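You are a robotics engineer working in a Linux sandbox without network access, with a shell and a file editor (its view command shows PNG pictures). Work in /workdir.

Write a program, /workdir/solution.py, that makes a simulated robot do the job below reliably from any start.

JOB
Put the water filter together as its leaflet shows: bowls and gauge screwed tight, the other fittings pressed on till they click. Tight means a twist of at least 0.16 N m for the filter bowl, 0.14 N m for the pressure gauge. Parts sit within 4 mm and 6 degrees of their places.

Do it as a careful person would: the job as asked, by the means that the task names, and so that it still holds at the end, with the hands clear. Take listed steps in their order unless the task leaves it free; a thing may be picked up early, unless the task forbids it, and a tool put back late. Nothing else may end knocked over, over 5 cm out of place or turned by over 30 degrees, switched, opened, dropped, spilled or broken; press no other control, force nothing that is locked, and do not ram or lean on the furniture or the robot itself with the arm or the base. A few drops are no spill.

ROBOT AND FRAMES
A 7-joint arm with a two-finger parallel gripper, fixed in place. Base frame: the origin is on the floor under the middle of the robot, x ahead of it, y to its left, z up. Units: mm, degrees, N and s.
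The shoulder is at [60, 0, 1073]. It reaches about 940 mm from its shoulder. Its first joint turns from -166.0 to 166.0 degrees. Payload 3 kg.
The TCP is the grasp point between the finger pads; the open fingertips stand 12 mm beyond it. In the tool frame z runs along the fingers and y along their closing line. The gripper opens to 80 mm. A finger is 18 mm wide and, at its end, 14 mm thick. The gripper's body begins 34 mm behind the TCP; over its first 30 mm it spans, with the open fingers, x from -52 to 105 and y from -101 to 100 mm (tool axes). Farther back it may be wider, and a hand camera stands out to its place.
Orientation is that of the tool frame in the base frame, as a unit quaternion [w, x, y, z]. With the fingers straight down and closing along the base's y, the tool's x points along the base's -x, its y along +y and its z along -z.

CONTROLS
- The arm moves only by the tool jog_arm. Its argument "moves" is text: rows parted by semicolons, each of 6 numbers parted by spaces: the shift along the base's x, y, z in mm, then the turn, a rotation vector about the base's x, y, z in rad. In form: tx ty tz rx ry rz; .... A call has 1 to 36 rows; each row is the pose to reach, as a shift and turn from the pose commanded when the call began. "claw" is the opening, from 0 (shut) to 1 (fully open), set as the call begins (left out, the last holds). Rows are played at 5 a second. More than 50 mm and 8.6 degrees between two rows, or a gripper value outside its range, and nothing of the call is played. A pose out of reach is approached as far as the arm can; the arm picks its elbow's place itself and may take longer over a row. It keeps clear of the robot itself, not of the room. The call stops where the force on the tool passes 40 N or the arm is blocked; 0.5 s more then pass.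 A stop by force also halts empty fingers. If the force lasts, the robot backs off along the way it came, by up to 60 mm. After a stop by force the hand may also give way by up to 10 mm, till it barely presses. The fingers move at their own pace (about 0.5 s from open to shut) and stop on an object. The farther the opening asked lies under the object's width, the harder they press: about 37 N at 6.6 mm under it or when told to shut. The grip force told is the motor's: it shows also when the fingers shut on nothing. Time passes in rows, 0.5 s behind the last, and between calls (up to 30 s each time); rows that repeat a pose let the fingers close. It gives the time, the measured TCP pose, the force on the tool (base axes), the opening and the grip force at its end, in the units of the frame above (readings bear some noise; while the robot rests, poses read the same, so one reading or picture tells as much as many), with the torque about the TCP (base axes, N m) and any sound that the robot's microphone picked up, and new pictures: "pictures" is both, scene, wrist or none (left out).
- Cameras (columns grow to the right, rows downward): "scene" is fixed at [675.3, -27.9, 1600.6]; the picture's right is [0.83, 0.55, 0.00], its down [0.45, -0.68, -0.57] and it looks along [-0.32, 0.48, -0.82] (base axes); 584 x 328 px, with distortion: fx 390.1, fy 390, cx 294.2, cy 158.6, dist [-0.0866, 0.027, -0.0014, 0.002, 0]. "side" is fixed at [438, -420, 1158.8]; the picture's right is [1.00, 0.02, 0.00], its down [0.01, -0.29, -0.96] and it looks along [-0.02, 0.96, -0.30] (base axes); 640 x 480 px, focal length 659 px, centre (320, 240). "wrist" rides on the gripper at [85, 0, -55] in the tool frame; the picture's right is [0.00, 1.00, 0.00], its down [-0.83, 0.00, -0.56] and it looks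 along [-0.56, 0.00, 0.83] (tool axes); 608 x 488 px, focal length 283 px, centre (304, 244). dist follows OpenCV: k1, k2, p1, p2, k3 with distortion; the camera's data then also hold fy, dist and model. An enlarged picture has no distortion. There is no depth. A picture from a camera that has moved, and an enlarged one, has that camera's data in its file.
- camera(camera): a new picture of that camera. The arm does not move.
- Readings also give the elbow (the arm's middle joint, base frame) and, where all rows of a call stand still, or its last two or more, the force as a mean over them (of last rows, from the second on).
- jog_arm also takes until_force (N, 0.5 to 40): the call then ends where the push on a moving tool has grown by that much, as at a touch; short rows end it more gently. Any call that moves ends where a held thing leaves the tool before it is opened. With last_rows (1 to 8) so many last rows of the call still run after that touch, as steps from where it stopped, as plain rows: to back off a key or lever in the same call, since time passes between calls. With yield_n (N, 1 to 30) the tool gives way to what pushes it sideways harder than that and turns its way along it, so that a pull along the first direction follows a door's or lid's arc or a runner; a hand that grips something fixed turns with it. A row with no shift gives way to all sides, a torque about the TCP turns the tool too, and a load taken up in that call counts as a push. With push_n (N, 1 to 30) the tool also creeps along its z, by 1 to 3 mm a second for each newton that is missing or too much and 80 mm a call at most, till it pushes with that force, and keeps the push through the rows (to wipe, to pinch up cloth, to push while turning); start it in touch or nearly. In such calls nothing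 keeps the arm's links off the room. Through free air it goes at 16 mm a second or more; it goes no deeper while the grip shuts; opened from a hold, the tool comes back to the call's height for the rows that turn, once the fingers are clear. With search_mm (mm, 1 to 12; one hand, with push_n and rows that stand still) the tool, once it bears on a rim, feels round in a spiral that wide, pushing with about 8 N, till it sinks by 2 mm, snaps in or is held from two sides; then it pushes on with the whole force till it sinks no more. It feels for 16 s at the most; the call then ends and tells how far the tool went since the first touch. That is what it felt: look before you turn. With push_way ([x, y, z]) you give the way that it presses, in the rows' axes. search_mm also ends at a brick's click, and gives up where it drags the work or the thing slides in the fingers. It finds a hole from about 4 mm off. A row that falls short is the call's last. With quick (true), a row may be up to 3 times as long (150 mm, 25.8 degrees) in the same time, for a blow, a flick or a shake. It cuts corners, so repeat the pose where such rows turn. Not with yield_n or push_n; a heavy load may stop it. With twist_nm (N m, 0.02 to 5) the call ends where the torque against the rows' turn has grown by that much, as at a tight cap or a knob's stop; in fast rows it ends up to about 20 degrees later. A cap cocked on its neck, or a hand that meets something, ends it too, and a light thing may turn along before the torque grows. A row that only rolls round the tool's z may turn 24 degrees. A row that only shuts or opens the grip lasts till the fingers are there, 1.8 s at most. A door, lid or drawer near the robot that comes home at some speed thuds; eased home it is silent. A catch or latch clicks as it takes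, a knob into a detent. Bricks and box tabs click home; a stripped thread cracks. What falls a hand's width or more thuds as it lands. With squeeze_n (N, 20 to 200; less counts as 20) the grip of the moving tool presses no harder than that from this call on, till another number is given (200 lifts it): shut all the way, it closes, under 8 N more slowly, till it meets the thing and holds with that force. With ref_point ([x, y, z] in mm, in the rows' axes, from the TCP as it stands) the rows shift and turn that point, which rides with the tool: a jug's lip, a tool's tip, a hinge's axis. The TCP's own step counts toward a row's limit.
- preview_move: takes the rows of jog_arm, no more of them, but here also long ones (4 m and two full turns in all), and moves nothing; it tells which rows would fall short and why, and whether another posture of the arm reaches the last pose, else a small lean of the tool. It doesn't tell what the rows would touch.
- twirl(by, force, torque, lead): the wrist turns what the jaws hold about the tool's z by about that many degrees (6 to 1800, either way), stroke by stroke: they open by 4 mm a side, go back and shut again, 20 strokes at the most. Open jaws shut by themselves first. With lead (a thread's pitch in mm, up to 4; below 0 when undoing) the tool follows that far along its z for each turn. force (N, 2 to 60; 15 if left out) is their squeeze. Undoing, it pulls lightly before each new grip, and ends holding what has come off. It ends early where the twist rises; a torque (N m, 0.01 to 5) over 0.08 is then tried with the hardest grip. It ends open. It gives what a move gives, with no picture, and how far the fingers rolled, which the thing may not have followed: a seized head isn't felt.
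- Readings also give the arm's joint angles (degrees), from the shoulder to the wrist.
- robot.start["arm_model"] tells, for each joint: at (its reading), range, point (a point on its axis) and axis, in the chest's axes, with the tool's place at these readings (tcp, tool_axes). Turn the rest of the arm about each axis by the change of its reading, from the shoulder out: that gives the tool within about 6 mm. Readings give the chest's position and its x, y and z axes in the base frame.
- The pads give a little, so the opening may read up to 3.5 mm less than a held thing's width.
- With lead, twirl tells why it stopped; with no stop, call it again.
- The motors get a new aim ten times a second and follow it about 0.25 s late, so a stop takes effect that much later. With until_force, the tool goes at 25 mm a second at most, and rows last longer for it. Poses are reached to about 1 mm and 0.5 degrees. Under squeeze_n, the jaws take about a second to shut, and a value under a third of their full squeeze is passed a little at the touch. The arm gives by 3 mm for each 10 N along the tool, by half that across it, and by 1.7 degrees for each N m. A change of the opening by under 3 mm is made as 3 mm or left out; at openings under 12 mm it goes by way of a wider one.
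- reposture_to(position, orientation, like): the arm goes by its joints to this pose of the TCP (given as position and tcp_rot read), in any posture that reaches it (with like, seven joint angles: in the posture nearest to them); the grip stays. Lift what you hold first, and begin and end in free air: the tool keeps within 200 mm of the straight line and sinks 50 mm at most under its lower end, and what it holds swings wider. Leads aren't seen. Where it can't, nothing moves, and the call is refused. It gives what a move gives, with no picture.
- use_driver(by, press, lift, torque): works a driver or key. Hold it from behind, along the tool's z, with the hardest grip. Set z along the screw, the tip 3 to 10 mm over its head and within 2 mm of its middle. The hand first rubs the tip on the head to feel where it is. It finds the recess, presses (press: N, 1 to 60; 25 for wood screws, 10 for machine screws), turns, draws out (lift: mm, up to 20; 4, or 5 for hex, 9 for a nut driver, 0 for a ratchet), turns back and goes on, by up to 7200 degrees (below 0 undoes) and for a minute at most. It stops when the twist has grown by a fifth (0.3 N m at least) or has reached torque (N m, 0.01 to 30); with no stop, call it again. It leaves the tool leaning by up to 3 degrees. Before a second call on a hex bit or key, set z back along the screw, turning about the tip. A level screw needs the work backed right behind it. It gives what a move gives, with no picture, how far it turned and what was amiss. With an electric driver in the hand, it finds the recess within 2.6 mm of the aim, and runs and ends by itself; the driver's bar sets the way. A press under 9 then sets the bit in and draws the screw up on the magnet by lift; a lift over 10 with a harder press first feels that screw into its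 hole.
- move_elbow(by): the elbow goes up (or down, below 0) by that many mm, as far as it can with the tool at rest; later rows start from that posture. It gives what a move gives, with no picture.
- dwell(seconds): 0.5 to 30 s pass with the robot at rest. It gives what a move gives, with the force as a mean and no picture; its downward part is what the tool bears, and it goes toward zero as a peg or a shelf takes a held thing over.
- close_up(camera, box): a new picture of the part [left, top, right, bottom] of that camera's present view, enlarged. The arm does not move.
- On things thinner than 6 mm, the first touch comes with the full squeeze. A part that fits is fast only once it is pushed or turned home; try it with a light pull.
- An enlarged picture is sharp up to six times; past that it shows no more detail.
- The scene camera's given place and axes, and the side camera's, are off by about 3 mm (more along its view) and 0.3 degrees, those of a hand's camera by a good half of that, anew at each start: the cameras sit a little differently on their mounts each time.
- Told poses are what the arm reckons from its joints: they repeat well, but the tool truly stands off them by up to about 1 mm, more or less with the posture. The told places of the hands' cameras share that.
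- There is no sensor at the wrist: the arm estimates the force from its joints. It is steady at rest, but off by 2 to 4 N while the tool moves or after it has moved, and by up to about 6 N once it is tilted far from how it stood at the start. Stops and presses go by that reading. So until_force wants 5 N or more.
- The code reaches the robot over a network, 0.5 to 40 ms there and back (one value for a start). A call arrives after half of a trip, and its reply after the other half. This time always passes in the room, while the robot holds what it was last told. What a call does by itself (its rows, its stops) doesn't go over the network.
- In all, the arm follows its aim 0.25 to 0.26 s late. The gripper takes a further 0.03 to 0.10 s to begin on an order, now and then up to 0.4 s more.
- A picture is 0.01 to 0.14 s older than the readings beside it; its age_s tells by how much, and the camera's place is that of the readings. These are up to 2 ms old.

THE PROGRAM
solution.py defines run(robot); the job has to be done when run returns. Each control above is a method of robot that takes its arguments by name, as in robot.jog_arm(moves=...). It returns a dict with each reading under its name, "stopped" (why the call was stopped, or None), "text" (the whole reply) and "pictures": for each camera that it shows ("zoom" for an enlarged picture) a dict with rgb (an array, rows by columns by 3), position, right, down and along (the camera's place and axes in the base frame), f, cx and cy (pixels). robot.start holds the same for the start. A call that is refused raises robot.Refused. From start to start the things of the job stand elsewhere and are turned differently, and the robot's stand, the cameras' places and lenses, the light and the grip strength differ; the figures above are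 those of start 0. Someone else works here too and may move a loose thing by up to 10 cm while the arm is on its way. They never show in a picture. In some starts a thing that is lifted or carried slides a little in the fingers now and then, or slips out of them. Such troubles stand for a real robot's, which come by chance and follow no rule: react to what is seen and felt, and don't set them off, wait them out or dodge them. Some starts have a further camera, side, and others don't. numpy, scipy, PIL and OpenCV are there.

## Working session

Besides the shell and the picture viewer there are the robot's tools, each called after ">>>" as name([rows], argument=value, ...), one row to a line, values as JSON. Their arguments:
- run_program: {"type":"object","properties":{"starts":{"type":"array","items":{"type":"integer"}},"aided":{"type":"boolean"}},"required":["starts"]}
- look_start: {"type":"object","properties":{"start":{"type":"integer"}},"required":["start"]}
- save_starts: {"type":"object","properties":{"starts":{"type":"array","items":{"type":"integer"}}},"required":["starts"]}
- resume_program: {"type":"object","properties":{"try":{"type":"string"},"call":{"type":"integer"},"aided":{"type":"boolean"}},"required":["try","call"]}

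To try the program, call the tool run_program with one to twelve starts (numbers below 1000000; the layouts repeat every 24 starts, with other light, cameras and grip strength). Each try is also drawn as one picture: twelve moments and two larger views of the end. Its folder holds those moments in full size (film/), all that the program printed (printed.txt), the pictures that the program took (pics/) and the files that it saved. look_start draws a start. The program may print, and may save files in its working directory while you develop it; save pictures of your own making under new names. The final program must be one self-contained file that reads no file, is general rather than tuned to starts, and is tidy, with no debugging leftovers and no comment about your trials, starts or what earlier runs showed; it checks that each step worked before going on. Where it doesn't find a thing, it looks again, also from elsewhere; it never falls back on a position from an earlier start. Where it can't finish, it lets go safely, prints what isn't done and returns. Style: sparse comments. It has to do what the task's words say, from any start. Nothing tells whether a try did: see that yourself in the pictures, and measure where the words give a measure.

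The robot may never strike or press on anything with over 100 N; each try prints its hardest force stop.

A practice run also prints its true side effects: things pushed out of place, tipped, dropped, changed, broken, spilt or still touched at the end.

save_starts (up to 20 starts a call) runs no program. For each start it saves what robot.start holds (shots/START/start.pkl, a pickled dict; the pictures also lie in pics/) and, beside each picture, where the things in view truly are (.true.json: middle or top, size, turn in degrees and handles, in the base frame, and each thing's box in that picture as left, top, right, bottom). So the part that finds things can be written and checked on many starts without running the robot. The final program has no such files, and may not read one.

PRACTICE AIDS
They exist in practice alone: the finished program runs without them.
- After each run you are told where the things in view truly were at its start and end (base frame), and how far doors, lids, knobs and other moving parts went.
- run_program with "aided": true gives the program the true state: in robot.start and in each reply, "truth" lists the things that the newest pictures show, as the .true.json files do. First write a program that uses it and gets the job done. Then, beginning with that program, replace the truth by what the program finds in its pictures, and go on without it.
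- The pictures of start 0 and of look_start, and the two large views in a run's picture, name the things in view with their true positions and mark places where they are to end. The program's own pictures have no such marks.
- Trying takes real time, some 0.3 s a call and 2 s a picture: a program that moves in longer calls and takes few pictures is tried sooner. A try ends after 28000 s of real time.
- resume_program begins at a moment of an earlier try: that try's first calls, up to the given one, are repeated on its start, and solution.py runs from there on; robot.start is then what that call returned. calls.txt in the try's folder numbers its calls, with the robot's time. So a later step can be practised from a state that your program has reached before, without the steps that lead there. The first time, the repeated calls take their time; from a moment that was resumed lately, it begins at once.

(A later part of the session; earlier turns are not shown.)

```bash
cd /workdir && cat prog/h_job.py
```

```text
# ---------------------------------------------------------------- the job

ON_POST = (0.7, 0.7, 4, 0.5, 0.5, 5)
FAST = (0.7, 0.7, 0.5, 0.5, 0.5, 10)
SURVEY = np.array([(-70, 230), (-70, -190), (-130, 10)])


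class Job:
    def __init__(self, robot):
        self.hand = Hand(robot)
        self.world = World(self.hand.arm)
        self.held = self.placed = self.vantage = None
        self.upset, self.troubles, self.flaws = False, 0, []
        self.chance = np.random.default_rng(0)
        scene = robot.start["pictures"]["scene"]
        eye, along = np.array(scene["position"]), np.array(scene["along"])
        self.search_at = (eye + along * (TABLE - eye[2]) / along[2])[:2]

    def travel(self, goal, floor=40):
        but, load = [], ()
        if self.held:
            but, load = [self.held.thing], apply(inv(self.held.grasp), self.held.thing.kind.skin)
        self.hand.travel(goal, self.world.relief(but), load, floor)

    def look(self):
        view = self.hand.look()
        if self.held:
            self.held.thing.pose = self.hand.pose @ inv(self.held.grasp)
        return view

    def look_down(self, spot):
        shoulder = self.hand.arm.shoulder[:2]
        out = unit(spot - shoulder) * np.clip(norm(spot - shoulder), 450, 680)
        camera = shift(*shoulder + out, TABLE + 460) @ turn(Z, heading(out) + 165) @ turn(Y, 34) @ DOWN
        self.travel(camera @ shift(-85, 0, 55), floor=150 if self.held else 300)
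        return self.look()

    def survey(self):
        """Looks over the table from above, from other places after each trouble, and takes stock."""
        hand, world = self.hand, self.world
        jitter = self.chance.normal(0, 40 * np.clip(self.troubles - 1, 0, 2), (4, 2))
        if world.ground is None and not hand.calibrate():
            self.look_down(self.search_at + jitter[3])
            hand.calibrate()
        views = [self.look_down(self.search_at + jitter[3])]
        middle = world.base.pose[:2, 3] if world.find_base(views) else self.search_at
        out = unit(middle - hand.arm.shoulder[:2])
        views += [self.look_down(middle + spot) for spot in (SURVEY + jitter[:3]) @ [out, (-out[1], out[0])]]
        if not world.find_base(views):
            raise Trouble("the base isn't to be seen")
        if world.ground is None:
            gain = neck_gain(views, world.base)
            hand.gain = hand.gain * gain
            for view in views:
                view.rgb *= gain
        world.take_stock(views, self.held and self.held.thing, thorough=self.troubles > 1)
        missing = [kind.name for kind in PARTS if world.wanted(kind) > 0]
        if missing and self.troubles < 3:
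            raise Trouble("not to be seen: " + ", ".join(missing))
        self.search_at = None
        if self.held and self.held.seat:
            self.reroute(straight=self.held.goal == "seat" and self.troubles % 2 == 1)

    def reroute(self, straight):
        move = self.world.route(self.held.thing, self.held.seat, straight, self.held)
        if move.cost < np.inf:
            self.held = move

    def confirm(self, thing, views):
        """Refits a thing. What two surveys have borne out is believed."""
        if self.world.follow(thing, views) is False and thing.doubts < 2:
            raise thing.trouble("isn't where it was")

    def check_room(self, tool, thing):
        points = cloud(shift(z=[2]) @ tool, self.hand.skin())
        if not self.world.relief([thing]).margins(points)[0]:
            raise Trouble(f"no room for the hand at the {thing.kind.name}")

    def hover(self, thing, tool, opening):
        """Brings the hand over a thing, and gives `tool` anew for where the thing is then seen."""
        hand, world = self.hand, self.world
        grasp = inv(thing.pose) @ tool
        hand.open(opening)
        above = shift(z=max(60, Relief(thing.solids).rise(cloud(tool[None], hand.skin()))[0])) @ tool
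        self.travel(above)
        if hand.pose[2, 3] > above[2, 3] + 20 and hand.descend(above, 5, 10) > 5:
            raise Trouble("something is in the hand's way")
        self.confirm(world.base if thing.seat else thing, [self.look()])
        self.check_room(thing.pose @ grasp, thing)
        return thing.pose @ grasp

    def straddle(self, thing, tool, width):
        tool = self.hover(thing, tool, width + GAP)
        if self.hand.descend(tool, 5, 8) > 2:
            raise thing.trouble("doesn't fit between the fingers")
        return tool

    def grip(self, thing, width, squeeze=200):
        self.hand.close(20 if thing.kind is SEAL else squeeze)
        if not -6 < self.hand.width - width < 3:
            self.hand.open(width + GAP)
            raise thing.trouble("wasn't caught")

    def let_go(self, width):
        self.held = None
        self.hand.release(width)
        self.hand.rise(60)

    def set_down(self, thing, T):
        """Notes a thing as left on the table, to be looked for there."""
        thing.pose, thing.seat, thing.doubts, self.search_at = T, None, 1, T[:2, 3]

    def set_home(self, thing):
        """Notes a thing as fitted, to be inspected from just above the hand's place."""
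        self.placed, self.vantage = thing, inv(self.world.base.pose) @ shift(z=60) @ self.hand.aim

    def drag(self, move):
        hand = self.hand
        tool = self.hover(move.thing, move.source @ move.grasp, 0)
        if abs(hand.descend(shift(z=-10) @ tool, 2, 6) - 7) > 6:
            raise move.thing.trouble("wasn't felt under the fingers")
        start = shift(z=-2.5) @ hand.aim
        self.set_down(move.thing, move.rest)
        hand.play([start])
        hand.play(paced([start, move.target @ inv(move.source) @ start], 5, 2), until_force=10)
        hand.rise(60)

    def take(self, move):
        tool = self.straddle(move.thing, move.source @ move.grasp, move.grip.width)
        self.grip(move.thing, move.grip.width)
        off = inv(tool) @ self.hand.pose
        move.grasp = move.grasp @ shift(off[0, 3], 0, off[2, 3]) @ turn(Y, np.degrees(rotvec(off[:3, :3])[1]))
        self.held, move.thing.seat = move, None

    def lower(self, tool):
        """Lowers the held thing till it bears, feeling for its post if it comes down beside that."""
        hand, seat = self.hand, self.held.seat
        for _ in range(3):
            if hand.descend(shift(z=-2) @ tool, 3, 6) < 6:
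                return
            hand.push(10, search_mm=5)
            if hand.pose[2, 3] - tool[2, 3] < (seat.lead_in - seat.thread) / 2:
                return
            tool = shift(*(hand.pose - tool)[:2, 3]) @ tool
        raise Trouble(f"the {self.held.thing.kind.name} doesn't go on")

    def press(self):
        hand = self.hand
        for force in (10, 17, 24, 30, 30):
            if "snap" not in hand.heard:
                hand.push(force)
        hand.push(2, rows=5)
        if "snap" not in hand.heard:
            raise Trouble(f"the {self.held.thing.kind.name} doesn't click")

    def deliver(self):
        hand, world, move = self.hand, self.world, self.held
        thing, seat, on_table = move.thing, move.seat, move.goal == "table"
        height = 30 if on_table else seat.lead_in - seat.thread + 10
        base = world.base.pose
        self.travel(shift(z=height) @ move.target @ move.grasp)
        for last in (False, True):
            if not on_table:
                self.confirm(world.base, [self.look()])
            moved = UPRIGHT if on_table else world.base.pose @ inv(base)
            tool = moved @ move.target @ move.grasp
            self.check_room(tool, thing)
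            if last or hand.pose[2, 3] < tool[2, 3] + height + 25:
                break
            if hand.descend(shift(z=height) @ tool, 5, 8) > 5:
                raise Trouble(f"the {thing.kind.name} met something")
        hand.heard = ""
        if on_table:
            if hand.descend(shift(z=-3) @ tool, 3, 6) > 10:
                raise Trouble(f"the {thing.kind.name} met something")
            self.set_down(thing, move.rest)
        else:
            self.lower(tool)
            if move.goal == "seat" and seat.clicks:
                self.press()
            if move.goal == "seat" and not seat.turns:
                self.set_home(thing)
            thing.pose, thing.seat, thing.turned, thing.doubts = moved @ move.rest, seat, 0, 0
        self.let_go(move.grip.width)

    def screw(self, thing):
        """Turns a thing down stroke by stroke, slowly near the end, till it resists two grips in a row."""
        hand, seat = self.hand, thing.seat
        cost, first, span, width = Planner(hand.arm, thing.kind).stroke(
            thing.pose, seat.thread, self.world.relief([thing]))
        if cost == np.inf:
            raise Trouble(f"no room to turn the {thing.kind.name}")
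        first = self.straddle(thing, first, width)
        axis, full, stops, gone = shift(*thing.pose[:3, 3]), 360 * seat.turns, 0, 0

        def helix(degrees, lead):
            depth = seat.thread * (min(thing.turned, full - 60) + lead) / full
            return list(axis @ shift(z=-depth) @ turn(Z, -degrees) @ inv(axis) @ first)

        while stops < 2:
            if thing.turned > 2 * full:
                thing.seat = None
                raise thing.trouble("doesn't tighten")
            if gone:
                hand.release(width)
                hand.play(helix(np.linspace(gone, 0, int(gone / 7.5) + 2)[1:], 0))
            self.grip(thing, width, 25 if thing.kind is BOWL else 200)
            fast = np.clip(full - 60 - thing.turned, 0, span) * (not stops)
            angles = np.r_[np.arange(0, fast, 7.5), np.arange(fast, span, 1.5), span][1:]
            stopped = hand.play(helix(angles, angles + 60), twist_nm=0.45)
            gone = apart(hand.pose, first)[1]
            stops = (stops + 1 if gone < 10 else 1) if stopped else 0
            thing.turned += gone
        self.set_home(thing)
        self.let_go(width)

    def inspect(self, thing):
        """Looks whether a thing sits in its place."""
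        world, seat = self.world, thing.seat
        if apart(self.hand.pose, world.base.pose @ self.vantage)[0] > 10:
            self.travel(world.base.pose @ self.vantage)
        views = [self.look()]
        self.confirm(world.base, views)
        others, place = world.solids([thing]), world.base.pose @ seat.place
        thing.pose, fast = place, seat.clicks or seat.turns
        T, score = best_fit(thing.kind, swivels(thing), views, others, 6, FAST if fast else ON_POST, place)
        shown = judge(thing.kind, T, views, others)[2] > 0.3
        self.placed = None
        if shown and not fast and (score < 0.2 or T[2, 3] > place[2, 3] + 4):
            thing.pose, thing.seat = T, seat if score >= 0.2 else None
            raise thing.trouble("isn't in its place")
        if score > 0.5 and not thing.kind.is_round and apart(T, place)[1] > 6:
            self.flaws.append(f"{thing.kind.name} (clicked on askew)")
        world.finish(thing)

    def recover(self):
        """Gets the hand clear after a trouble, and has the table surveyed."""
        hand, move = self.hand, self.held
        self.upset, self.troubles = False, self.troubles + 1
        if self.search_at is None:
            self.search_at = hand.pose[:2, 3]
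            hand.arm.mishaps.append(hand.pose)
        hand.stay(3)
        if move and hand.width < move.grip.width - 7:
            self.held = None
            if move.thing is self.world.base:
                move.thing.pose = move.source
            else:
                self.world.things.remove(move.thing)
        if not self.held:
            hand.release(hand.width)
        if hand.pose[2, 3] < TABLE + 300:
            hand.rise(50)

    def advance(self):
        world = self.world
        waiting = [thing for thing in world.things if thing.seat and thing.seat.turns]
        if self.upset:
            self.recover()
        elif self.search_at is not None:
            self.survey()
        elif self.held:
            self.deliver()
        elif self.placed:
            self.inspect(self.placed)
        elif waiting:
            self.screw(waiting[0])
        else:
            move = world.next_move()
            if move is None:
                raise Trouble(f"no way to fit the {world.open_seats()[0].kind.name}")
            (self.take if move.grip else self.drag)(move)

    def fill_seat(self):
        """Works till one more seat is done, and tells whether that came about."""
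        done, self.troubles = len(self.world.done), 0
        for _ in range(60):
            try:
                self.advance()
            except Trouble as trouble:
                print("Looking again:", trouble)
                self.upset = True
            if len(self.world.done) > done or self.troubles > 10:
                break
        return len(self.world.done) > done

    def withdraw(self):
        """Sets down what is still held, and clears the hand."""
        hand = self.hand
        with suppress(Trouble):
            if self.held and self.held.seat:
                self.reroute(straight=False)
                self.deliver()
        with suppress(Trouble):
            if self.held:
                hand.descend(shift(z=TABLE - hand.pose[2, 3]) @ hand.pose, 5, 6)
            self.let_go(hand.width)


def run(robot):
    job = Job(robot)
    while job.world.open_seats() and job.fill_seat():
        pass
    job.withdraw()
    left = job.flaws + [seat.kind.name for seat in SEATS if seat not in job.world.done]
    print("Not done: " + ", ".join(left) if left else "The filter is put together.")
```

```bash
cd /workdir && cat prog/c_vision.py
```

```text
# ---------------------------------------------------------------- vision

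# Bounds on log(red/green), log(blue/green) and the brightest channel.
COLOURS = {
    "red": ((0.66, 2.5), (-0.42, 0.2), (30, 999)),
    "orange": ((0.4, 0.72), (-1.0, -0.44), (65, 999)),
    "yellow": ((0.0, 0.36), (-2.5, -0.7), (80, 999)),
    "green": ((-2.0, -0.35), (-1.0, -0.15), (25, 999)),
    "blue": ((-1.2, -0.17), (0.24, 1.3), (30, 999)),
    "black": ((-0.12, 0.12), (-0.1, 0.2), (1, 95)),
    "white": ((-0.08, 0.09), (-0.12, 0.08), (125, 999)),
    "steel": ((-0.1, 0.1), (-0.1, 0.14), (55, 999)),
    "clear": ((-0.25, 0.11), (-0.1, 0.3), (50, 999)),
    "pad": ((-0.15, 0.15), (-0.15, 0.2), (1, 100)),
    "dark": ((-3, 3), (-3, 3), (1, 45)),
    "mirror": ((-3, 3), (-3, 3), (1, 999)),
}
RESTING = (30, 30, 0.001, 0.001, 0.001, 30)
TUMBLED = (30, 30, 10, 20, 20, 30)


def shades(rgb):
    logs = np.log(rgb + 4)
    return np.stack([logs[..., 0] - logs[..., 1], logs[..., 2] - logs[..., 1], 0.4 * logs.max(-1)], -1)


def limits(colour):
    red, blue, bright = COLOURS[colour]
    return np.array([red, blue, 0.4 * np.log(np.add(bright, 4))], np.float32).T


def likeness(shade, bounds):
    beyond = np.maximum(bounds[..., 0, :] - shade, shade - bounds[..., 1, :]).max(-1)
    return np.clip(1 - beyond / 0.1, 0, 1)


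class View:
    """A picture, with its camera and the fingers that stand in it."""

    def __init__(self, picture, tool, opening, offset, gain):
        self.rgb = cv2.GaussianBlur(np.asarray(picture["rgb"], np.float32) * np.float32(gain), (0, 0), 0.6)
        self.axes = np.array([picture["right"], picture["down"], picture["along"]], float)
        self.eye = np.array(picture["position"], float) + tool[:3, :3] @ offset
        self.f, self.centre = picture["f"], np.array([picture["cx"], picture["cy"]]) - 0.5
        self.size = np.array(self.rgb.shape[1::-1])
        self.tool = tool
        self.fingers = [Solid(tool @ s.frame, s.half + 1.5) for s in fingers(opening)]

    def project(self, points):
        local = (points - self.eye) @ self.axes.T
        depth = np.maximum(local[..., 2], 1)
        return self.centre + self.f * local[..., :2] / depth[..., None], depth

    def rays(self, pixels):
        return unit((pixels - self.centre) / self.f @ self.axes[:2] + self.axes[2])

    def within(self, pixels):
        return ((pixels > 3) & (pixels < self.size - 4)).all(-1)

    def sample(self, pixels):
        flat = np.clip(pixels, -1, self.size).astype(np.float32).reshape(-1, 2)
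        rows = np.resize(flat, (len(flat) // 1000 + 1, 1000, 2))
        rgb = cv2.remap(self.rgb, rows, None, cv2.INTER_LINEAR, borderMode=cv2.BORDER_REPLICATE)
        return rgb.reshape(-1, 3)[:len(flat)].reshape(pixels.shape[:-1] + (3,))


def outline(solids, edges, poses, eye, n):
    """Points on the outline as seen from the eye, their outward ways, lengths and colours."""
    eye = apply(inv(poses), eye[None])
    steps = (np.arange(n) + 0.5) / n * 2 - 1
    pieces = []
    for solid in solids:
        if not (solid.colour and solid.is_round):
            continue
        radius, _, half = solid.half
        axis, middle = solid.frame[:3, 2], solid.frame[:3, 3]
        height = ((eye - middle) @ axis)[..., None]
        aside = eye - middle - height * axis + 1e-6 * solid.frame[:3, 0]
        front = unit(aside)
        side = np.cross(axis, front)
        limb = np.arccos(np.minimum(1, radius / norm(aside, axis=-1, keepdims=True)))
        for end in (-1, 1):
            out = np.cos(limb) * front + end * np.sin(limb) * side
            if half > 1:
                pieces.append((middle + radius * out + half * steps[:, None] * axis, axis, out,
                               2 * half / n * (limb > 0), solid.colour))
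            if solid.rims:
                facing = end * height > half
                arc = np.where(facing, np.pi - limb, limb)
                around = arc * steps[:, None] + np.pi * facing
                out = np.cos(around) * front + np.sin(around) * side
                along = np.cross(axis, out)
                point = middle + radius * out + end * half * axis
                away = radius * out + end * half * axis
                pieces.append((point, along, away, 2 * arc * radius / n, solid.colour))
    for start, end, out, colour in edges:
        pieces.append(((start + end) / 2 + steps[:, None] * (end - start) / 2, unit(end - start), out,
                       norm(end - start) / n, colour))
    points, along, out, length = (
        np.concatenate([np.broadcast_to(piece[k], (len(poses), n, 3)) for piece in pieces], 1) for k in range(4))
    across = np.cross(along, unit(points - eye))
    length = length[..., 0] * norm(across, axis=-1)
    across = unit(across) * np.sign((across * out).sum(-1, keepdims=True))
    colours = np.repeat([piece[4] for piece in pieces], n)
    return apply(poses, points), across @ poses[:, :3, :3].transpose(0, 2, 1), length, colours


def bounds_of(colours):
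    names, index = np.unique(colours, return_inverse=True)
    return np.array([limits(name) for name in names])[index]


def agreement(view, points, outward, bounds, slack):
    """How well each point lies between the thing's colour and another, from 0 to 1."""
    inner, outer = (shades(view.sample(view.project(points + side * slack * outward)[0])) for side in (-1, 1))
    contrast = np.minimum(1, norm(inner - outer, axis=-1) / 0.16)
    return likeness(inner, bounds) * contrast * (1 - 0.35 * likeness(outer, bounds))


def seen_outline(kind, T, view, others, n=20):
    """The part of the outline that nothing hides and that has no like colour behind it."""
    points, outward, length, colours = outline(kind.solids, kind.edges, T[None], view.eye, n)
    points, outward, length = points[0], outward[0], length[0]
    pixels, depth = view.project(points)
    seen = view.within(pixels) & (length > 1e-3)
    aside = outward * np.maximum(0.8, 1.5 * depth / view.f)[:, None]
    rays = np.stack([points, points + aside, points - aside]) - view.eye
    own = [solid.moved(T) for solid in kind.solids]
    for solid in own + others:
        middle = solid.frame[:3, 3] - view.eye
        if norm(np.cross(unit(rays[1]), middle), axis=1).min() < norm(solid.half) + 3:
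            entry = solid.entry(view.eye, rays)
            seen &= entry[0] > 1 - 1.2 / depth
            if solid not in own:
                seen &= (entry[1] > 1) & ((entry[2] == np.inf) | (colours != solid.colour))
            seen &= (entry[1] == np.inf) | (colours != solid.colour)
    return points[seen], outward[seen], length[seen], colours[seen]


def find_edges(view, points, outward, colours, reach):
    """For each point the plane through the eye and the nearest fitting edge, and its weight."""
    pixels, depth = view.project(points)
    rays = unit(points - view.eye)
    along = unit(view.project(points + 0.1 * np.cross(rays, outward))[0] - pixels)
    normal = along[:, ::-1] * [1, -1]
    normal *= np.sign((normal * (view.project(points + 0.1 * outward)[0] - pixels)).sum(1, keepdims=True))
    spread = np.maximum(reach * view.f / depth, 1.5)[:, None]
    span = int(min(1.6 * spread.max(), 60)) + 4
    steps = np.arange(-span, span + 1)
    profile = view.sample(pixels[:, None] + steps[:, None] * normal[:, None])
    like = likeness(shades(profile), bounds_of(colours)[:, None])
    change = norm(profile[:, 3:-1] - profile[:, 1:-3], axis=-1) / (profile[:, 2:-2].max(-1) + 40)
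    slope = norm(profile[:, 3:-1] - profile[:, 1:-3], axis=-1)
    merit = np.minimum(change, 0.15 + 0.2 * change) * (0.1 + like[:, :-4]) * (1 - 0.6 * like[:, 4:])
    merit[:, 1:-1] *= (slope[:, 1:-1] >= slope[:, :-2]) & (slope[:, 1:-1] >= slope[:, 2:])
    merit *= np.exp(-(steps[2:-2] / spread) ** 2)
    best = merit[:, 1:-1].argmax(1) + 1
    rows = np.arange(len(best))
    before, at, after = (slope[rows, best + k] for k in (-1, 0, 1))
    offset = steps[best + 2] + np.clip(0.5 * (after - before) / (2 * at - before - after + 1e-6), -0.5, 0.5)
    found = pixels + offset[:, None] * normal
    planes = unit(np.cross(view.rays(found), view.rays(found + along)))
    return planes, np.minimum(1, merit[rows, best] / 0.1)


def fit(kind, T, views, others, reach, spread=RESTING, frame=None):
    """Moves the pose onto the edges in the views, by about `spread` (mm, degrees) in `frame`."""
    if frame is None:
        frame = shift(*Thing(kind, T).middle)
    stiffness = np.diag(1 / (np.array(spread) * np.repeat([1, np.pi / 180], 3)) ** 2)
    local, move = inv(frame) @ T, np.zeros(6)
    stiffness[3:, 3:] += 1e6 * kind.is_round * np.outer(local[:3, 2], local[:3, 2])
    for scale in (1, 0.6, 0.3, 0.15):
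        data = []
        for view in views:
            points, outward, length, colours = seen_outline(kind, T, view, others + view.fingers)
            if len(points):
                planes, weight = find_edges(view, points, outward, colours, reach * scale)
                pixel = view.project(points)[1] / view.f
                data.append((apply(inv(T), points), planes @ frame[:3, :3], planes @ (view.eye - frame[:3, 3]),
                             pixel, weight * np.minimum(1, length / pixel / 3)))
        if not data:
            break
        points, planes, level, pixel, weight = map(np.concatenate, zip(*data))
        for _ in range(4):
            arms = apply(pose(rotation(move[3:]), np.zeros(3)) @ local, points)
            miss = level - ((arms + move[:3]) * planes).sum(1)
            J = np.hstack([planes, np.cross(arms, planes)])
            trust = weight / (1 + (miss / np.maximum(0.6 * pixel, reach * scale / 3)) ** 2) / (0.8 * pixel) ** 2
            move += np.linalg.solve(J.T * trust @ J + stiffness, J.T @ (trust * miss) - stiffness @ move)
        T = frame @ pose(rotation(move[3:]), move[:3]) @ local
    return T


def judge(kind, T, views, others):
    """How well the views bear the pose out (0 to 1), and the length and the share of outline that they show."""
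    good = total = share = 0.0
    for view in views:
        points, outward, length, colours = seen_outline(kind, T, view, others + view.fingers)
        if len(points):
            slack = np.maximum(1.2, 1.6 * view.project(points)[1] / view.f)[:, None]
            good += length @ agreement(view, points, outward, bounds_of(colours), slack)
            total += length.sum()
            share += length.sum() / outline(kind.solids, kind.edges, T[None], view.eye, 4)[2].sum()
    return good / (total + 10), total, share


def best_fit(kind, starts, views, others, *how):
    """The best of the fits from several starts, and its score."""
    fits = [fit(kind, T, views, others, *how) for T in starts]
    return max(((T, judge(kind, T, views, others)[0]) for T in fits), key=lambda entry: entry[1])


def guesses(kind, rest, view, others, around):
    """Likely poses of a thing that rests this way, with a rough score for each."""
    key = (kind.top if kind.top and rest is UPRIGHT else kind.marks[0]).moved(rest)
    anchor = key.frame[:3, 3]
    level = TABLE + anchor[2]
    pixel = max(view.eye[2] - level, 60) / view.f
    like = likeness(shades(view.rgb), limits(key.colour))
    near, wide = (cv2.GaussianBlur(like, (0, 0), min(30, k * key.half[0] / pixel)) for k in (0.6, 1.8))
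    step = max(1, round(kind.slack / pixel))
    pixels = np.argwhere(near[::step, ::step] > 0.015)[:, ::-1] * step
    rays = view.rays(pixels)
    distance = (level - view.eye[2]) / np.minimum(rays[:, 2], -1e-3)
    spots = view.eye + rays * distance[:, None]
    free = norm(spots[:, :2] - around[0], axis=1) < around[1]
    for solid in others + view.fingers:
        if solid.colour != "clear":
            free[free] = solid.entry(view.eye, rays[free]) > distance[free] + 8
    count = 1 if kind.is_round and abs(rest[2, 2]) > 0.9 else kind.headings
    stands_out = (near - 0.8 * wide)[pixels[free, 1], pixels[free, 0]]
    spots = spots[free][np.argsort(-stands_out)[:max(1000, 30000 // count)]]
    turned = turn(Z, np.arange(count) * 360 / count) @ shift(*-anchor) @ rest
    poses = (shift(*spots.T)[:, None] @ turned).reshape(-1, 4, 4)
    scores = np.zeros(len(poses))
    alive = np.arange(len(poses))
    for n, keep in ((2, 1500), (8, 300)):
        for batch in np.array_split(alive, len(alive) // 4000 + 1):
            if len(batch):
                points, outward, length, colours = outline(kind.marks, kind.edges, poses[batch], view.eye, n)
                good = agreement(view, points, outward, bounds_of(colours), kind.slack)
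                shown = length * view.within(view.project(points)[0])
                scores[batch] = (good * shown).sum(1) / np.maximum(shown.sum(1), 0.6 * length.sum(1))
        alive = alive[np.argsort(-scores[alive])[:keep]]
    return poses[alive], scores[alive]


def overlaps(thing, others):
    """Whether the thing would stand inside another."""
    core = np.array([apply(s.frame, [(0, 0, -0.6 * s.half[2]), (0, 0, 0), (0, 0, 0.6 * s.half[2])])
                     for s in thing.solids[:2]]).reshape(-1, 3)
    grow = min(thing.kind.solids[0].half[0], 15) / 2
    return any((np.abs(apply(inv(s.frame), core)) < s.half * (0.8 if s.is_round else 1) + grow).all(1).any()
               for s in others)


def candidates(kind, rests, count, views, others, around):
    """The likeliest distinct poses for each way of resting, with their rough scores."""
    for rest in rests:
        poses, scores = map(np.concatenate, zip(*(guesses(kind, rest, view, others, around) for view in views)))
        middles = apply(poses, kind.middle[None])[:, 0]
        for _ in range(count):
            if scores.max(initial=0) > 0.2:
                best = scores.argmax()
                yield poses[best], scores[best]
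                alike = np.trace(poses[:, :3, :3] @ poses[best, :3, :3].T, axis1=1, axis2=2) > 2.5
                scores[alike & (norm(middles - middles[best], axis=1) < 4 * kind.slack)] = 0


def detect(kind, count, views, others, around, hints=(), tumbled=False):
    """Up to `count` things of a kind that the views show within a circle, the surest first."""
    starts = [(T, RESTING) for T in hints]
    starts += [(T, RESTING) for T, _ in candidates(kind, kind.rests, count + 3, views, others, around)]
    if tumbled:
        odd = sorted(candidates(kind, kind.tumbles, 2, views, others, around), key=lambda entry: -entry[1])
        starts += [(T, TUMBLED) for T, _ in odd[:40]]
    rated = []
    for T, spread in starts:
        T = fit(kind, T, views, others, 2 * kind.slack, spread)
        score, length, _ = judge(kind, T, views, others)
        score -= 0.12 * (spread is TUMBLED)
        if score > kind.sure and apply(T, kind.skin)[:, 2].min() > TABLE - 4:
            rated.append(((score - 0.35) * length, Thing(kind, T)))
    found = []
    for _, thing in sorted(rated, key=lambda entry: -entry[0]):
        if len(found) < count and not overlaps(thing, others + [s for t in found for s in t.solids]):
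            found.append(thing)
    return found


def neck_gain(views, base):
    """The gains that give the base's white necks their usual shade."""
    spots = apply(base.pose, [(x + 15 * np.cos(a), BACK_ROW + 15 * np.sin(a), NECK)
                              for x in POSTS.values() for a in np.arange(12) * np.pi / 6])
    pixels = [view.project(spots)[0] for view in views]
    whites = np.concatenate([view.sample(p)[view.within(p)] for view, p in zip(views, pixels)])
    return np.array([190, 188, 180]) / np.percentile(whites, 60, axis=0)


def white_gain(view, opening):
    """The gains that make the fingers' white a neutral grey."""
    spots = [(8.7, side * (opening / 2 + 12), z) for side in (-1, 1) for z in np.arange(-3, 6)]
    return 165 / np.median(view.sample(view.project(apply(view.tool, spots))[0]), 0)


def camera_offset(view, opening):
    """How far the camera stands off its told place (tool axes), from the edges of the pads."""
    lines = [((8.7, 9.5, -5), (8.7, 9.5, 6), Y), ((-7, 8.2, -6.2), (7, 8.2, -6.2), Y),
             ((8.7, 1.5, 9.3), (8.7, 7, 9.3), Z), ((-8.7, 1.5, -6.2), (-8.7, 7, -6.2), -X)]
    edges = [((np.array(a) + Y * opening / 2) * mirror, (np.array(b) + Y * opening / 2) * mirror, out * mirror, "pad")
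             for a, b, out in lines for mirror in ((1, 1, 1), (1, -1, 1))]
    pads = Kind("pads", [], edges=edges)
    view.fingers = []
    T = view.tool
    for reach in (4, 1):
        T = fit(pads, T, [view], [], reach, (10, 10, 10, 0.01, 0.01, 0.01), T)
    return (inv(T) @ view.tool)[:3, 3], judge(pads, T, [view], [])[0]
```

```bash
cd /workdir && cat dev/log.py dev/drop.py resume.py lg.sh tr.sh h.py why.py ps.py lk.py; ls runs
```

```text
import pickle, time, sys, traceback
np.set_printoptions(precision=1, suppress=True, linewidth=200)
ALL = [BASE, LEAFLET, HOLDER, *LIDS, *PARTS]
LOG, NCALL, JOB, STATES, LOOKS, RESUME = open("log.txt", "w"), [0], [None], [], [], None
def log(*a): print(*a, file=LOG, flush=True)
def kidx(k): return 0 if k.name == "filter base" else ALL.index(k)
def snapshot(job):
    w, m = job.world, job.held
    return dict(call=NCALL[0], things=[(kidx(t.kind), t.pose.copy(), SEATS.index(t.seat) if t.seat else None, t.turned, t.doubts) for t in w.things],
        placed=job.placed and w.things.index(job.placed), vantage=job.vantage, upset=job.upset,
        done=[SEATS.index(s) for s in w.done], ground=w.ground, offset=job.hand.offset, gain=job.hand.gain, search_at=job.search_at, troubles=job.troubles,
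        arm=job.hand.arm.__dict__, held=m and (w.things.index(m.thing) if m.thing in w.things else None, SEATS.index(m.seat) if m.seat else None, m.goal, m.rest, m.source, m.target, m.grasp, m.thing.kind.grips.index(m.grip), m.cost))
def restore(job, s):
    w = job.world
    w.things = [Thing(ALL[k], T, None if i is None else SEATS[i], *x) for k, T, i, *x in s["things"]]
    w.done = [SEATS[i] for i in s["done"]]; w.ground = s["ground"]
    w.base = next((t for t in w.things if t.kind is BASE), None)
    if w.base: w.base.kind = assembly(w.done); w.site = w.base.pose
    job.placed, job.vantage, job.upset = s.get('placed') and w.things[s['placed']], s.get('vantage'), s.get('upset', False)
    job.hand.offset, job.hand.gain, job.search_at, job.troubles = s["offset"], s["gain"], s["search_at"], s["troubles"]
    if s["held"] and s["held"][0] is not None:
        i, seat, goal, rest, source, target, grasp, g, cost = s["held"]; t = w.things[i]
        job.held = Move(t, None if seat is None else SEATS[seat], goal, rest, source, target, grasp, t.kind.grips[g], cost)
CENTRE = {"filter base": (0,0,40), "seal": (0,0,6), "filter bowl": (0,0,66), "spout": (29.75,0,73), "inlet elbow": (7,0,16)}
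def versus(thing):
    truth = JOB[0].hand.reading.get("truth") or []
    c = apply(thing.pose, CENTRE.get(thing.kind.name, thing.kind.middle))
    ts = [t for t in truth if thing.kind.name in t["name"]]
    if not ts: return ""
    t = min(ts, key=lambda t: norm(c - t["centre"]))
    return f"err {c - t['centre']} tilt {angle(thing.pose[:3,2], Z):.1f}/{t['tilt']} yaw {heading(thing.pose[:2,0]):.1f}/{t['yaw']}"
def wrap(cls, name, before=None, after=None):
    f = getattr(cls, name)
    def g(self, *a, **k):
        x = before(self, *a, **k) if before else None
        r = f(self, *a, **k)
        if after: after(self, r, x, *a, **k)
        return r
    setattr(cls, name, g)
def after_call(h, r, x, control, **k):
    NCALL[0] += 1; d = h.reading
    opts = {a: (round(b, 2) if isinstance(b, float) else b) for a, b in k.items() if a not in ("moves", "push_way", "box")}
    extra = [l for l in d["text"].splitlines() if "heard" in l or "felt" in l or "search" in l]
    log(f"    #{NCALL[0]} t{d['time']} n{k.get('moves', '').count(';') + 1} {opts} p{d['position']} F{d['ft_force']} Tz{d['wrist_torque'][2]} w{d['width']} q3 {d['joint angles'][2]}", (r or "")[:110], *extra)
wrap(Hand, "call", after=after_call)
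def after_look(h, view, x, box=None):
    if not box:
        d = dict(view.__dict__); d.pop("fingers"); d["rgb"] = np.uint8(np.clip(view.rgb, 0, 255)); d["opening"] = h.width
        pickle.dump(dict(view=d, state=snapshot(JOB[0]), truth=h.reading.get("truth")), open(f"look{NCALL[0]:04d}.pkl", "wb"))
wrap(Hand, "look", after=after_look)
def after_follow(w, r, T, thing, views):
    s = judge(thing.kind, thing.pose, views, w.solids([thing]))
    if r is False or len(views) == 1: log(f"  follow {thing.kind.name} {r} score {s[0]:.2f} share {s[2]:.2f} moved {thing.pose[:3,3] - T[:3,3]} {apart(T, thing.pose)[1]:.1f}", versus(thing))
wrap(World, "follow", lambda w, thing, views: thing.pose, after_follow)
wrap(Job, "lower", lambda job, tool: (setattr(job.held.thing, "pose", job.hand.pose @ inv(job.held.grasp)), log("  in hand:", versus(job.held.thing))))
def lean_of(T): return int(angle(-T[:3, 2], Z))
def before_take(job, m): log(f"take {m.thing.kind.name} at {m.thing.middle} -> {m.goal} cost {m.cost:.1f} lean {lean_of(m.source @ m.grasp)},{lean_of(m.target @ m.grasp)} grip {m.thing.kind.grips.index(m.grip)}")
wrap(Job, "take", before_take)
wrap(Job, "drag", lambda job, m: log(f"drag {m.thing.kind.name} at {m.thing.middle} by {(m.target - m.source)[:2, 3]} cost {m.cost:.1f}"))
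wrap(World, "refind", lambda w, t, v: t.pose, lambda w, r, T, t, v: log(f"  refind {t.kind.name} {r} doubts {t.doubts} moved {t.pose[:3,3] - T[:3,3]} {apart(T, t.pose)[1]:.1f}", versus(t)))
wrap(Job, "screw", lambda job, t: log("screw", t.kind.name), lambda job, r, x, t: log(f"  screwed {t.turned:.0f}"))
wrap(Job, "deliver", lambda job: log("deliver", job.held.thing.kind.name, job.held.goal))
wrap(Job, "survey", lambda job: log("survey"), lambda job, r, x: log("  missing", [k.name for k in PARTS if job.world.wanted(k) > 0], "leaflets", len(job.world.of(LEAFLET))))
_print = print
def print(*a, **k):
    _print(*a, **k)
    if not k: log("TROUBLE" if "again" in a[0] else "PRINT", *a[1:] or a)
def before_advance(job):
    STATES.append(snapshot(job)); pickle.dump(STATES, open("states.pkl", "wb")); log(f"[{len(STATES) - 1}] call {NCALL[0]} cpu {time.process_time():.0f}")
wrap(Job, "advance", before_advance)
_init = Job.__init__
def init(job, robot):
    JOB[0] = job
    if RESUME is None: return _init(job, robot)
    s = pickle.loads(RESUME); NCALL[0] = s["call"]
    def arm_init(a, start): a.__dict__.update(s["arm"])
    Arm.__init__ = arm_init; Hand.calibrate = lambda h: True
    robot.start["pictures"] = {"scene": dict(position=[0, 0, 2000], along=[0, 0, -1])}
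    _init(job, robot); restore(job, s)
Job.__init__ = init

_best_fit = best_fit
def best_fit(kind, starts, views, others, *how):
    R, score = _best_fit(kind, starts, views, others, *how)
    if len(how) > 1:
        T, spread, frame = starts[0], how[1], how[2]
        s = judge(kind, R, views, others); d = inv(frame) @ R @ inv(T) @ frame; hand = False
        log(f"  fit {'hand' if hand else 'seat'} {kind.name} score {judge(kind, T, views, others)[0]:.2f}>{score:.2f} share {s[2]:.2f} by {d[:3,3]} {np.degrees(rotvec(d[:3,:3]))}", "" if hand else versus(Thing(kind, R)))
    return R, score
# provoked drops, development only
DROP_P, _rng = 0.22, [None]
_travel, _play = Job.travel, Hand.play
def travel(job, goal, floor=40):
    if _rng[0] is None: _rng[0] = np.random.default_rng(int(abs(job.hand.offset[0] * 1e6)) % 100000)
    job.hand.drop = bool(job.held and job.held.thing is not job.world.base and job.search_at is None and _rng[0].random() < DROP_P)
    _travel(job, goal, floor)
def play(hand, poses, **options):
    if getattr(hand, "drop", False):
        hand.drop = False
        k = int(min(len(poses) - 1, 2 + _rng[0].exponential(5)))
        _play(hand, poses[:k]); _play(hand, poses[k:k + 2], claw=min(1, (hand.width + 8) / 80)); hand.stay(2); hand.stay(2, claw=0)
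        raise Trouble(f"PROVOKED drop of {JOB[0].held.thing.kind.name} at row {k}/{len(poses)} z {hand.pose[2,3] - TABLE:.0f}")
    return _play(hand, poses, **options)
Job.travel, Hand.play = travel, play
# resume.py RUN K [python statements editing s]: writes dev/_resume.py for state K of that run; prints the call number
exec(open('/workdir/h.py').read())
w,s=load_state(sys.argv[1],int(sys.argv[2]))
if len(sys.argv)>3: exec(sys.argv[3])
open('/workdir/dev/_resume.py','w').write('RESUME = '+repr(pickle.dumps(s))+'\n'); print('call',s['call'])
#!/bin/bash
# lg.sh RUN FROM TO [calls]: the log between two states
awk -v a="[$2]" -v b="[$3]" '$1==a{p=1} $1==b{p=0} p' /workdir/runs/$1*/log.txt | if [ -z "$4" ]; then grep -v "^    #"; else cat; fi | sed 's/np.float64//g; s/ -0\. / 0 /g; s/ 0\. / 0 /g; s/  */ /g; s/the commanded.*//; s/the force on the tool changed by as much as was asked/TOUCH/' | cut -c1-160
#!/bin/bash
# tr.sh RUN PATTERN BEFORE AFTER [NTH]: the log around the nth line that matches
f=$(ls /workdir/runs/$1*/log.txt | head -1); n=$(grep -n "$2" $f | sed -n "${5:-1}p" | cut -d: -f1)
sed -n "$((n-$3)),$((n+$4))p" $f | sed 's/np.float64//g; s/  */ /g; s/ -0\. / 0 /g; s/ 0\. / 0 /g; s/the commanded.*//; s/the force on the tool changed by as much as was asked/TOUCH/; s/stopped in //; s/ t[0-9.]* n/ n/; s/until_force/uf/; s/pictures.: .wrist/pic/; s/follow filter base/base/' | tr -d "'," | cut -c1-${W:-135}
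# common offline harness: exec(open('/workdir/h.py').read())
import sys,time,pickle,glob,json,os,re
exec(''.join(open(f).read()+'\n' for f in sorted(glob.glob('/workdir/prog/*.py'))))
from PIL import Image
np.set_printoptions(precision=1,suppress=True,linewidth=160)
def L(f): return pickle.load(open(f,'rb'))
def save(n,im): Image.fromarray(im).save('/workdir/tmp/'+n+'.png')
ALL=[BASE,LEAFLET,HOLDER,*LIDS,*PARTS]
arm=Arm(L('/workdir/shots/0/start.pkl'))
def kind_of(n,c): return [k for k in ALL if k.name==n and (n!='jar lid' or k.marks[0].colour==c)][0]
def mkview(d):
    v=View.__new__(View); v.__dict__.update(d); v.u8=d['rgb']; v.rgb=np.float32(d['rgb']); v.size=np.array(v.rgb.shape[1::-1])
    v.fingers=[Solid(v.tool@s.frame,s.half+1.5) for s in fingers(d.get('opening',80))]; return v
def draw(v,things,s=2):
    im=cv2.resize(np.uint8(np.clip(v.rgb,0,255)),None,fx=s,fy=s,interpolation=cv2.INTER_CUBIC)
    for t in things:
        if not (t.kind.marks or t.kind.edges): continue
        oth=[x for o in things if o is not t for x in o.solids]+v.fingers
        P=seen_outline(t.kind,t.pose,v,oth)[0]
        for u in v.project(P)[0]: cv2.circle(im,(int((u[0]+.5)*s),int((u[1]+.5)*s)),1 if s>1.5 else 0,(0,255,0),-1)
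    return im
def rundir(run): return glob.glob(f'/workdir/runs/{run}*')[0]
def state_world(s):
    w=World(arm); arm.mishaps=[]
    w.things=[Thing(ALL[k],T,None if i is None else SEATS[i],tu,x[-1] if x else 0) for k,T,i,tu,*x in s['things']]; w.done=[SEATS[i] for i in s['done']]; w.ground=s['ground']
    if w.of(BASE): w.base=w.of(BASE)[0]; w.base.kind=assembly(w.done); w.site=w.base.pose
    return w
def old(run,s):
    if int(run[:3])<=22:
        sw=lambda i:{10:11,11:10}.get(i,i)
        s['things']=[(k,T,sw(i),tu) for k,T,i,tu in s['things']]; s['done']=[sw(i) for i in s['done']]
        if s['held']: s['held']=(s['held'][0],sw(s['held'][1]),*s['held'][2:])
    return s
def load_state(run,k): s=old(run,L(rundir(run)+'/states.pkl')[k]); return state_world(s),s
def load_look(run,call):
    d=L(rundir(run)+f'/look{call:04d}.pkl'); s=old(run,d['state']); v=mkview(d['view']); w=state_world(s); held=None
    if s['held'] and s['held'][0] is not None: held=w.things[s['held'][0]]; held.pose=v.tool@inv(s['held'][6])
    return v,w,held,d
def looks(run): return sorted(int(f[-8:-4]) for f in glob.glob(rundir(run)+'/look*.pkl'))
def world_of(s):
    w=World(arm); arm.mishaps=[]; w.things=[Thing(kind_of(n,c),T) for n,c,T in L(f'/workdir/tmp/worlds/{s}.pkl')]; w.base=w.of(BASE)[0]; w.site=w.base.pose
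    w.ground=cv2.convexHull(np.float32([t.pose[:2,3] if t.kind is LEAFLET else t.middle[:2] for t in w.things]))
    return w
def any_world(a): return load_state(a.split(':')[0],int(a.split(':')[1]))[0] if ':' in a else world_of(int(a))
def lean(T): return int(angle(-T[:3,2],Z))
def solids(things): return [s for t in things for s in t.solids]
COL={'red':(255,40,40),'orange':(255,150,0),'green':(0,200,0),'blue':(60,60,255),'black':(0,0,0),'white':(255,255,255),'clear':(150,200,255),'yellow':(255,255,0),None:(120,120,120)}
def top(things,s=0.5,label='',ground=None):
    e=unit([t for t in things if t.kind is LEAFLET or t.kind.name=='filter base'][0].pose[:2,3]-[60,0]); n=np.array([e[1],-e[0]])
    im=np.full((int(700*s),int(960*s),3),(190,160,130),np.uint8)
    def px(p): p=p[...,:2]-[60,0]; return np.stack([(p@n+480)*s,(1000-p@e)*s],-1)
    for r in (500,600,700,800,900): cv2.circle(im,tuple(int(x) for x in px(np.array([60,0.]))),int(r*s),(160,130,100) if r!=800 else (100,60,40),1)
    for so in sorted(solids(things),key=lambda so:so.surface(30)[:,2].max()):
        cv2.fillConvexPoly(im,cv2.convexHull(px(so.surface(5)).astype(np.int32)),COL.get(so.colour,(200,200,200)))
    if ground is not None: cv2.polylines(im,[px(ground.reshape(-1,2)).astype(np.int32)],True,(255,0,255),1)
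    cv2.putText(im,label,(5,20),0,0.7,(0,0,0),2)
    return im
def grid(ims,cols):
    ims=list(ims)
    while len(ims)%cols: ims.append(ims[0]*0)
    return np.vstack([np.hstack(ims[i:i+cols]) for i in range(0,len(ims),cols)])
def why(P,T,relief):
    poses=T@P.kind.symmetries
    tools=(poses[:,None]@P.grasps).reshape(-1,4,4); op=np.tile(P.widths+GAP,len(poses))
    lean, slope = angle(tools[:, :3, 2], -Z), np.abs(90 - angle(tools[:, :3, 1], Z))
    ok=(lean<92)&(slope<20); tools,op,lean=tools[ok],op[ok],lean[ok]
    if not len(op): return 'no grasp'
    q,ok=arm.postures(tools); n0=len(ok); tools,op,q,lean=tools[ok],op[ok],q[ok],lean[ok]
    if not len(q): return 'no ik'
    own=Relief(Thing(P.kind,poses[0]).solids)
    tips, body = cloud(tools, finger_skin(op)), cloud(tools, HAND_SKIN)
    joints = arm.forward(q)[1]
    links = np.concatenate([joints[:, 4:5] + share * (joints[:, 3:4] - joints[:, 4:5]) + LINK_SKIN for share in (0, 0.2, 0.4)], 1).transpose(2,0,1)
    T=dict(tipT=tips[2].min(1)>TABLE+1.5,bodyT=body[2].min(1)>TABLE+4,ownT=own.margins(tips)>0,ownB=own.margins(body)>1,links=relief.rise(links)<0,tips=relief.margins(tips)>0,body=relief.margins(body)>2)
    a=np.ones(len(q),bool); o=f'ik {len(q)}/{n0} lean {lean.min():.0f}-{lean.max():.0f} '
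    for k,v in T.items(): a&=v; o+=f'{k} {a.sum()} '
    return o

def dump_world(w,name):
    pickle.dump(dict(things=[(0 if t is w.base else ALL.index(t.kind),t.pose,SEATS.index(t.seat) if t.seat else None,t.turned,t.doubts) for t in w.things],done=[SEATS.index(s) for s in w.done],ground=w.ground),open(f'/workdir/tmp/stuck_{name}.pkl','wb'))
_any_world=any_world
def any_world(a): return state_world(L(f'/workdir/tmp/stuck_{a[1:]}.pkl')) if a[0]=='@' else _any_world(a)
exec(open('/workdir/h.py').read())
ims=[]
for a in sys.argv[1:]:
    w=any_world(a); ims.append(top(w.things,0.5,a,w.ground))
    for seat in w.open_seats():
        for t in w.of(seat.kind):
            P=Planner(arm,t.kind); print(a,t.kind.name,t.middle.round(),'tilt',angle(t.pose[:3,2],Z).round(),'ease %.1f %.1f'%(P.ease(t.pose,w.relief([t])),P.ease(t.pose,w.relief(w.of(*PARTS)))),why(P,t.pose,w.relief([t])),'| seat %.1f'%P.ease(w.start_of(seat),w.relief([t])),why(P,w.start_of(seat),w.relief([t])),'base r %.0f a %.0f'%(w.reach(w.base.pose[:3,3]),angle(w.base.pose[:2,1],w.base.pose[:2,3]-[60,0])))
save('top',grid(ims,min(3,len(ims))))
exec(open('/workdir/h.py').read())
SH={SEAL:'s',SEDIMENT:'W',CARBON:'K',CERAMIC:'O',BOWL:'B',GAUGE:'G',KNOB:'kn',CAP:'cap',ELBOW:'E',SPOUT:'sp'}
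def simulate(w,stop=None):
    out=[]
    for it in range(45):
        if not w.open_seats(): return ' '.join(out)+f' OK{it}'
        m=w.next_move()
        if m is None: return ' '.join(out)+' STUCK '+str([s.kind.name for s in w.open_seats()])
        o=SH.get(m.thing.kind,'BASE')+('>DRAG' if m.grip is None else {'seat':'','table':'>t','stub':'>p'}[m.goal])
        if m.cost>3 or m.goal!='seat': o+=f'{m.cost:.0f}({lean(m.source@m.grasp)},{lean(m.target@m.grasp)})'
        if m.thing is w.base: o+=f'[r{w.reach(m.rest[:3,3]):.0f} a{w.askance(m.rest):.0f}]'
        w.put(m.thing,m.rest); m.thing.seat=m.seat if m.goal in('seat','stub') else None
        if m.goal=='seat':
            if m.seat.turns:
                r=Planner(arm,m.thing.kind).stroke(m.thing.pose,m.seat.thread,w.relief([m.thing]))
                if r[0]>3: o+=f'/{r[0]:.0f}:{r[2]:.0f}'
            w.finish(m.thing)
        out.append(o)
    return ' '.join(out)+' LOOP'
if __name__=='__main__':
  for s in sys.argv[1:]:
    t0=time.time(); w=any_world(s); o=simulate(w); print(s,f'{time.time()-t0:.0f}s',o,flush=True)
    if 'OK' not in o: dump_world(w,s.replace(':','_'))
# lk.py RUN COLS CALL[:x0,y0,x1,y1[:scale]] ... : draws the looks with the believed state
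exec(open('/workdir/h.py').read())
ims=[]
for a in sys.argv[3:]:
    c,*box=a.split(':'); v,w,held,d=load_look(sys.argv[1],int(c))
    if box:
        x0,y0,x1,y1=map(int,box[0].split(',')); s=int(box[1]) if len(box)>1 else 2; im=draw(v,w.things,s)[y0*s:y1*s,x0*s:x1*s]
    else: im=draw(v,w.things,1)
    ims.append(np.ascontiguousarray(im)); cv2.putText(ims[-1],c,(3,14),0,0.5,(255,255,0),1)
save('lk',grid(ims,int(sys.argv[2])))
003_start0
004_start1
005_start0
006_start0
007_start0
007_start2
008_start0
008_start14
008_start17
009_start0
010_start24
010_start25
010_start26
010_start27
010_start28
010_start29
010_start30
010_start31
010_start32
010_start33
010_start34
010_start35
011_start27
012_start27
013_start27
014_start27
015_start27
016_start32
017_start36
018_start37
018_start38
018_start39
018_start40
018_start41
018_start42
018_start43
018_start44
018_start45
018_start46
018_start47
019_start0
020_start0
021_start0
021_start3
021_start5
022_start49
022_start51
022_start52
022_start54
022_start55
022_start56
022_start57
022_start58
022_start59
022_start60
023_start57
024_start59
025_start59
026_start59
027_start51
028_start50
028_start63
028_start67
028_start68
028_start70
029_start67
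030_start72
030_start73
030_start77
030_start78
030_start80
030_start81
```

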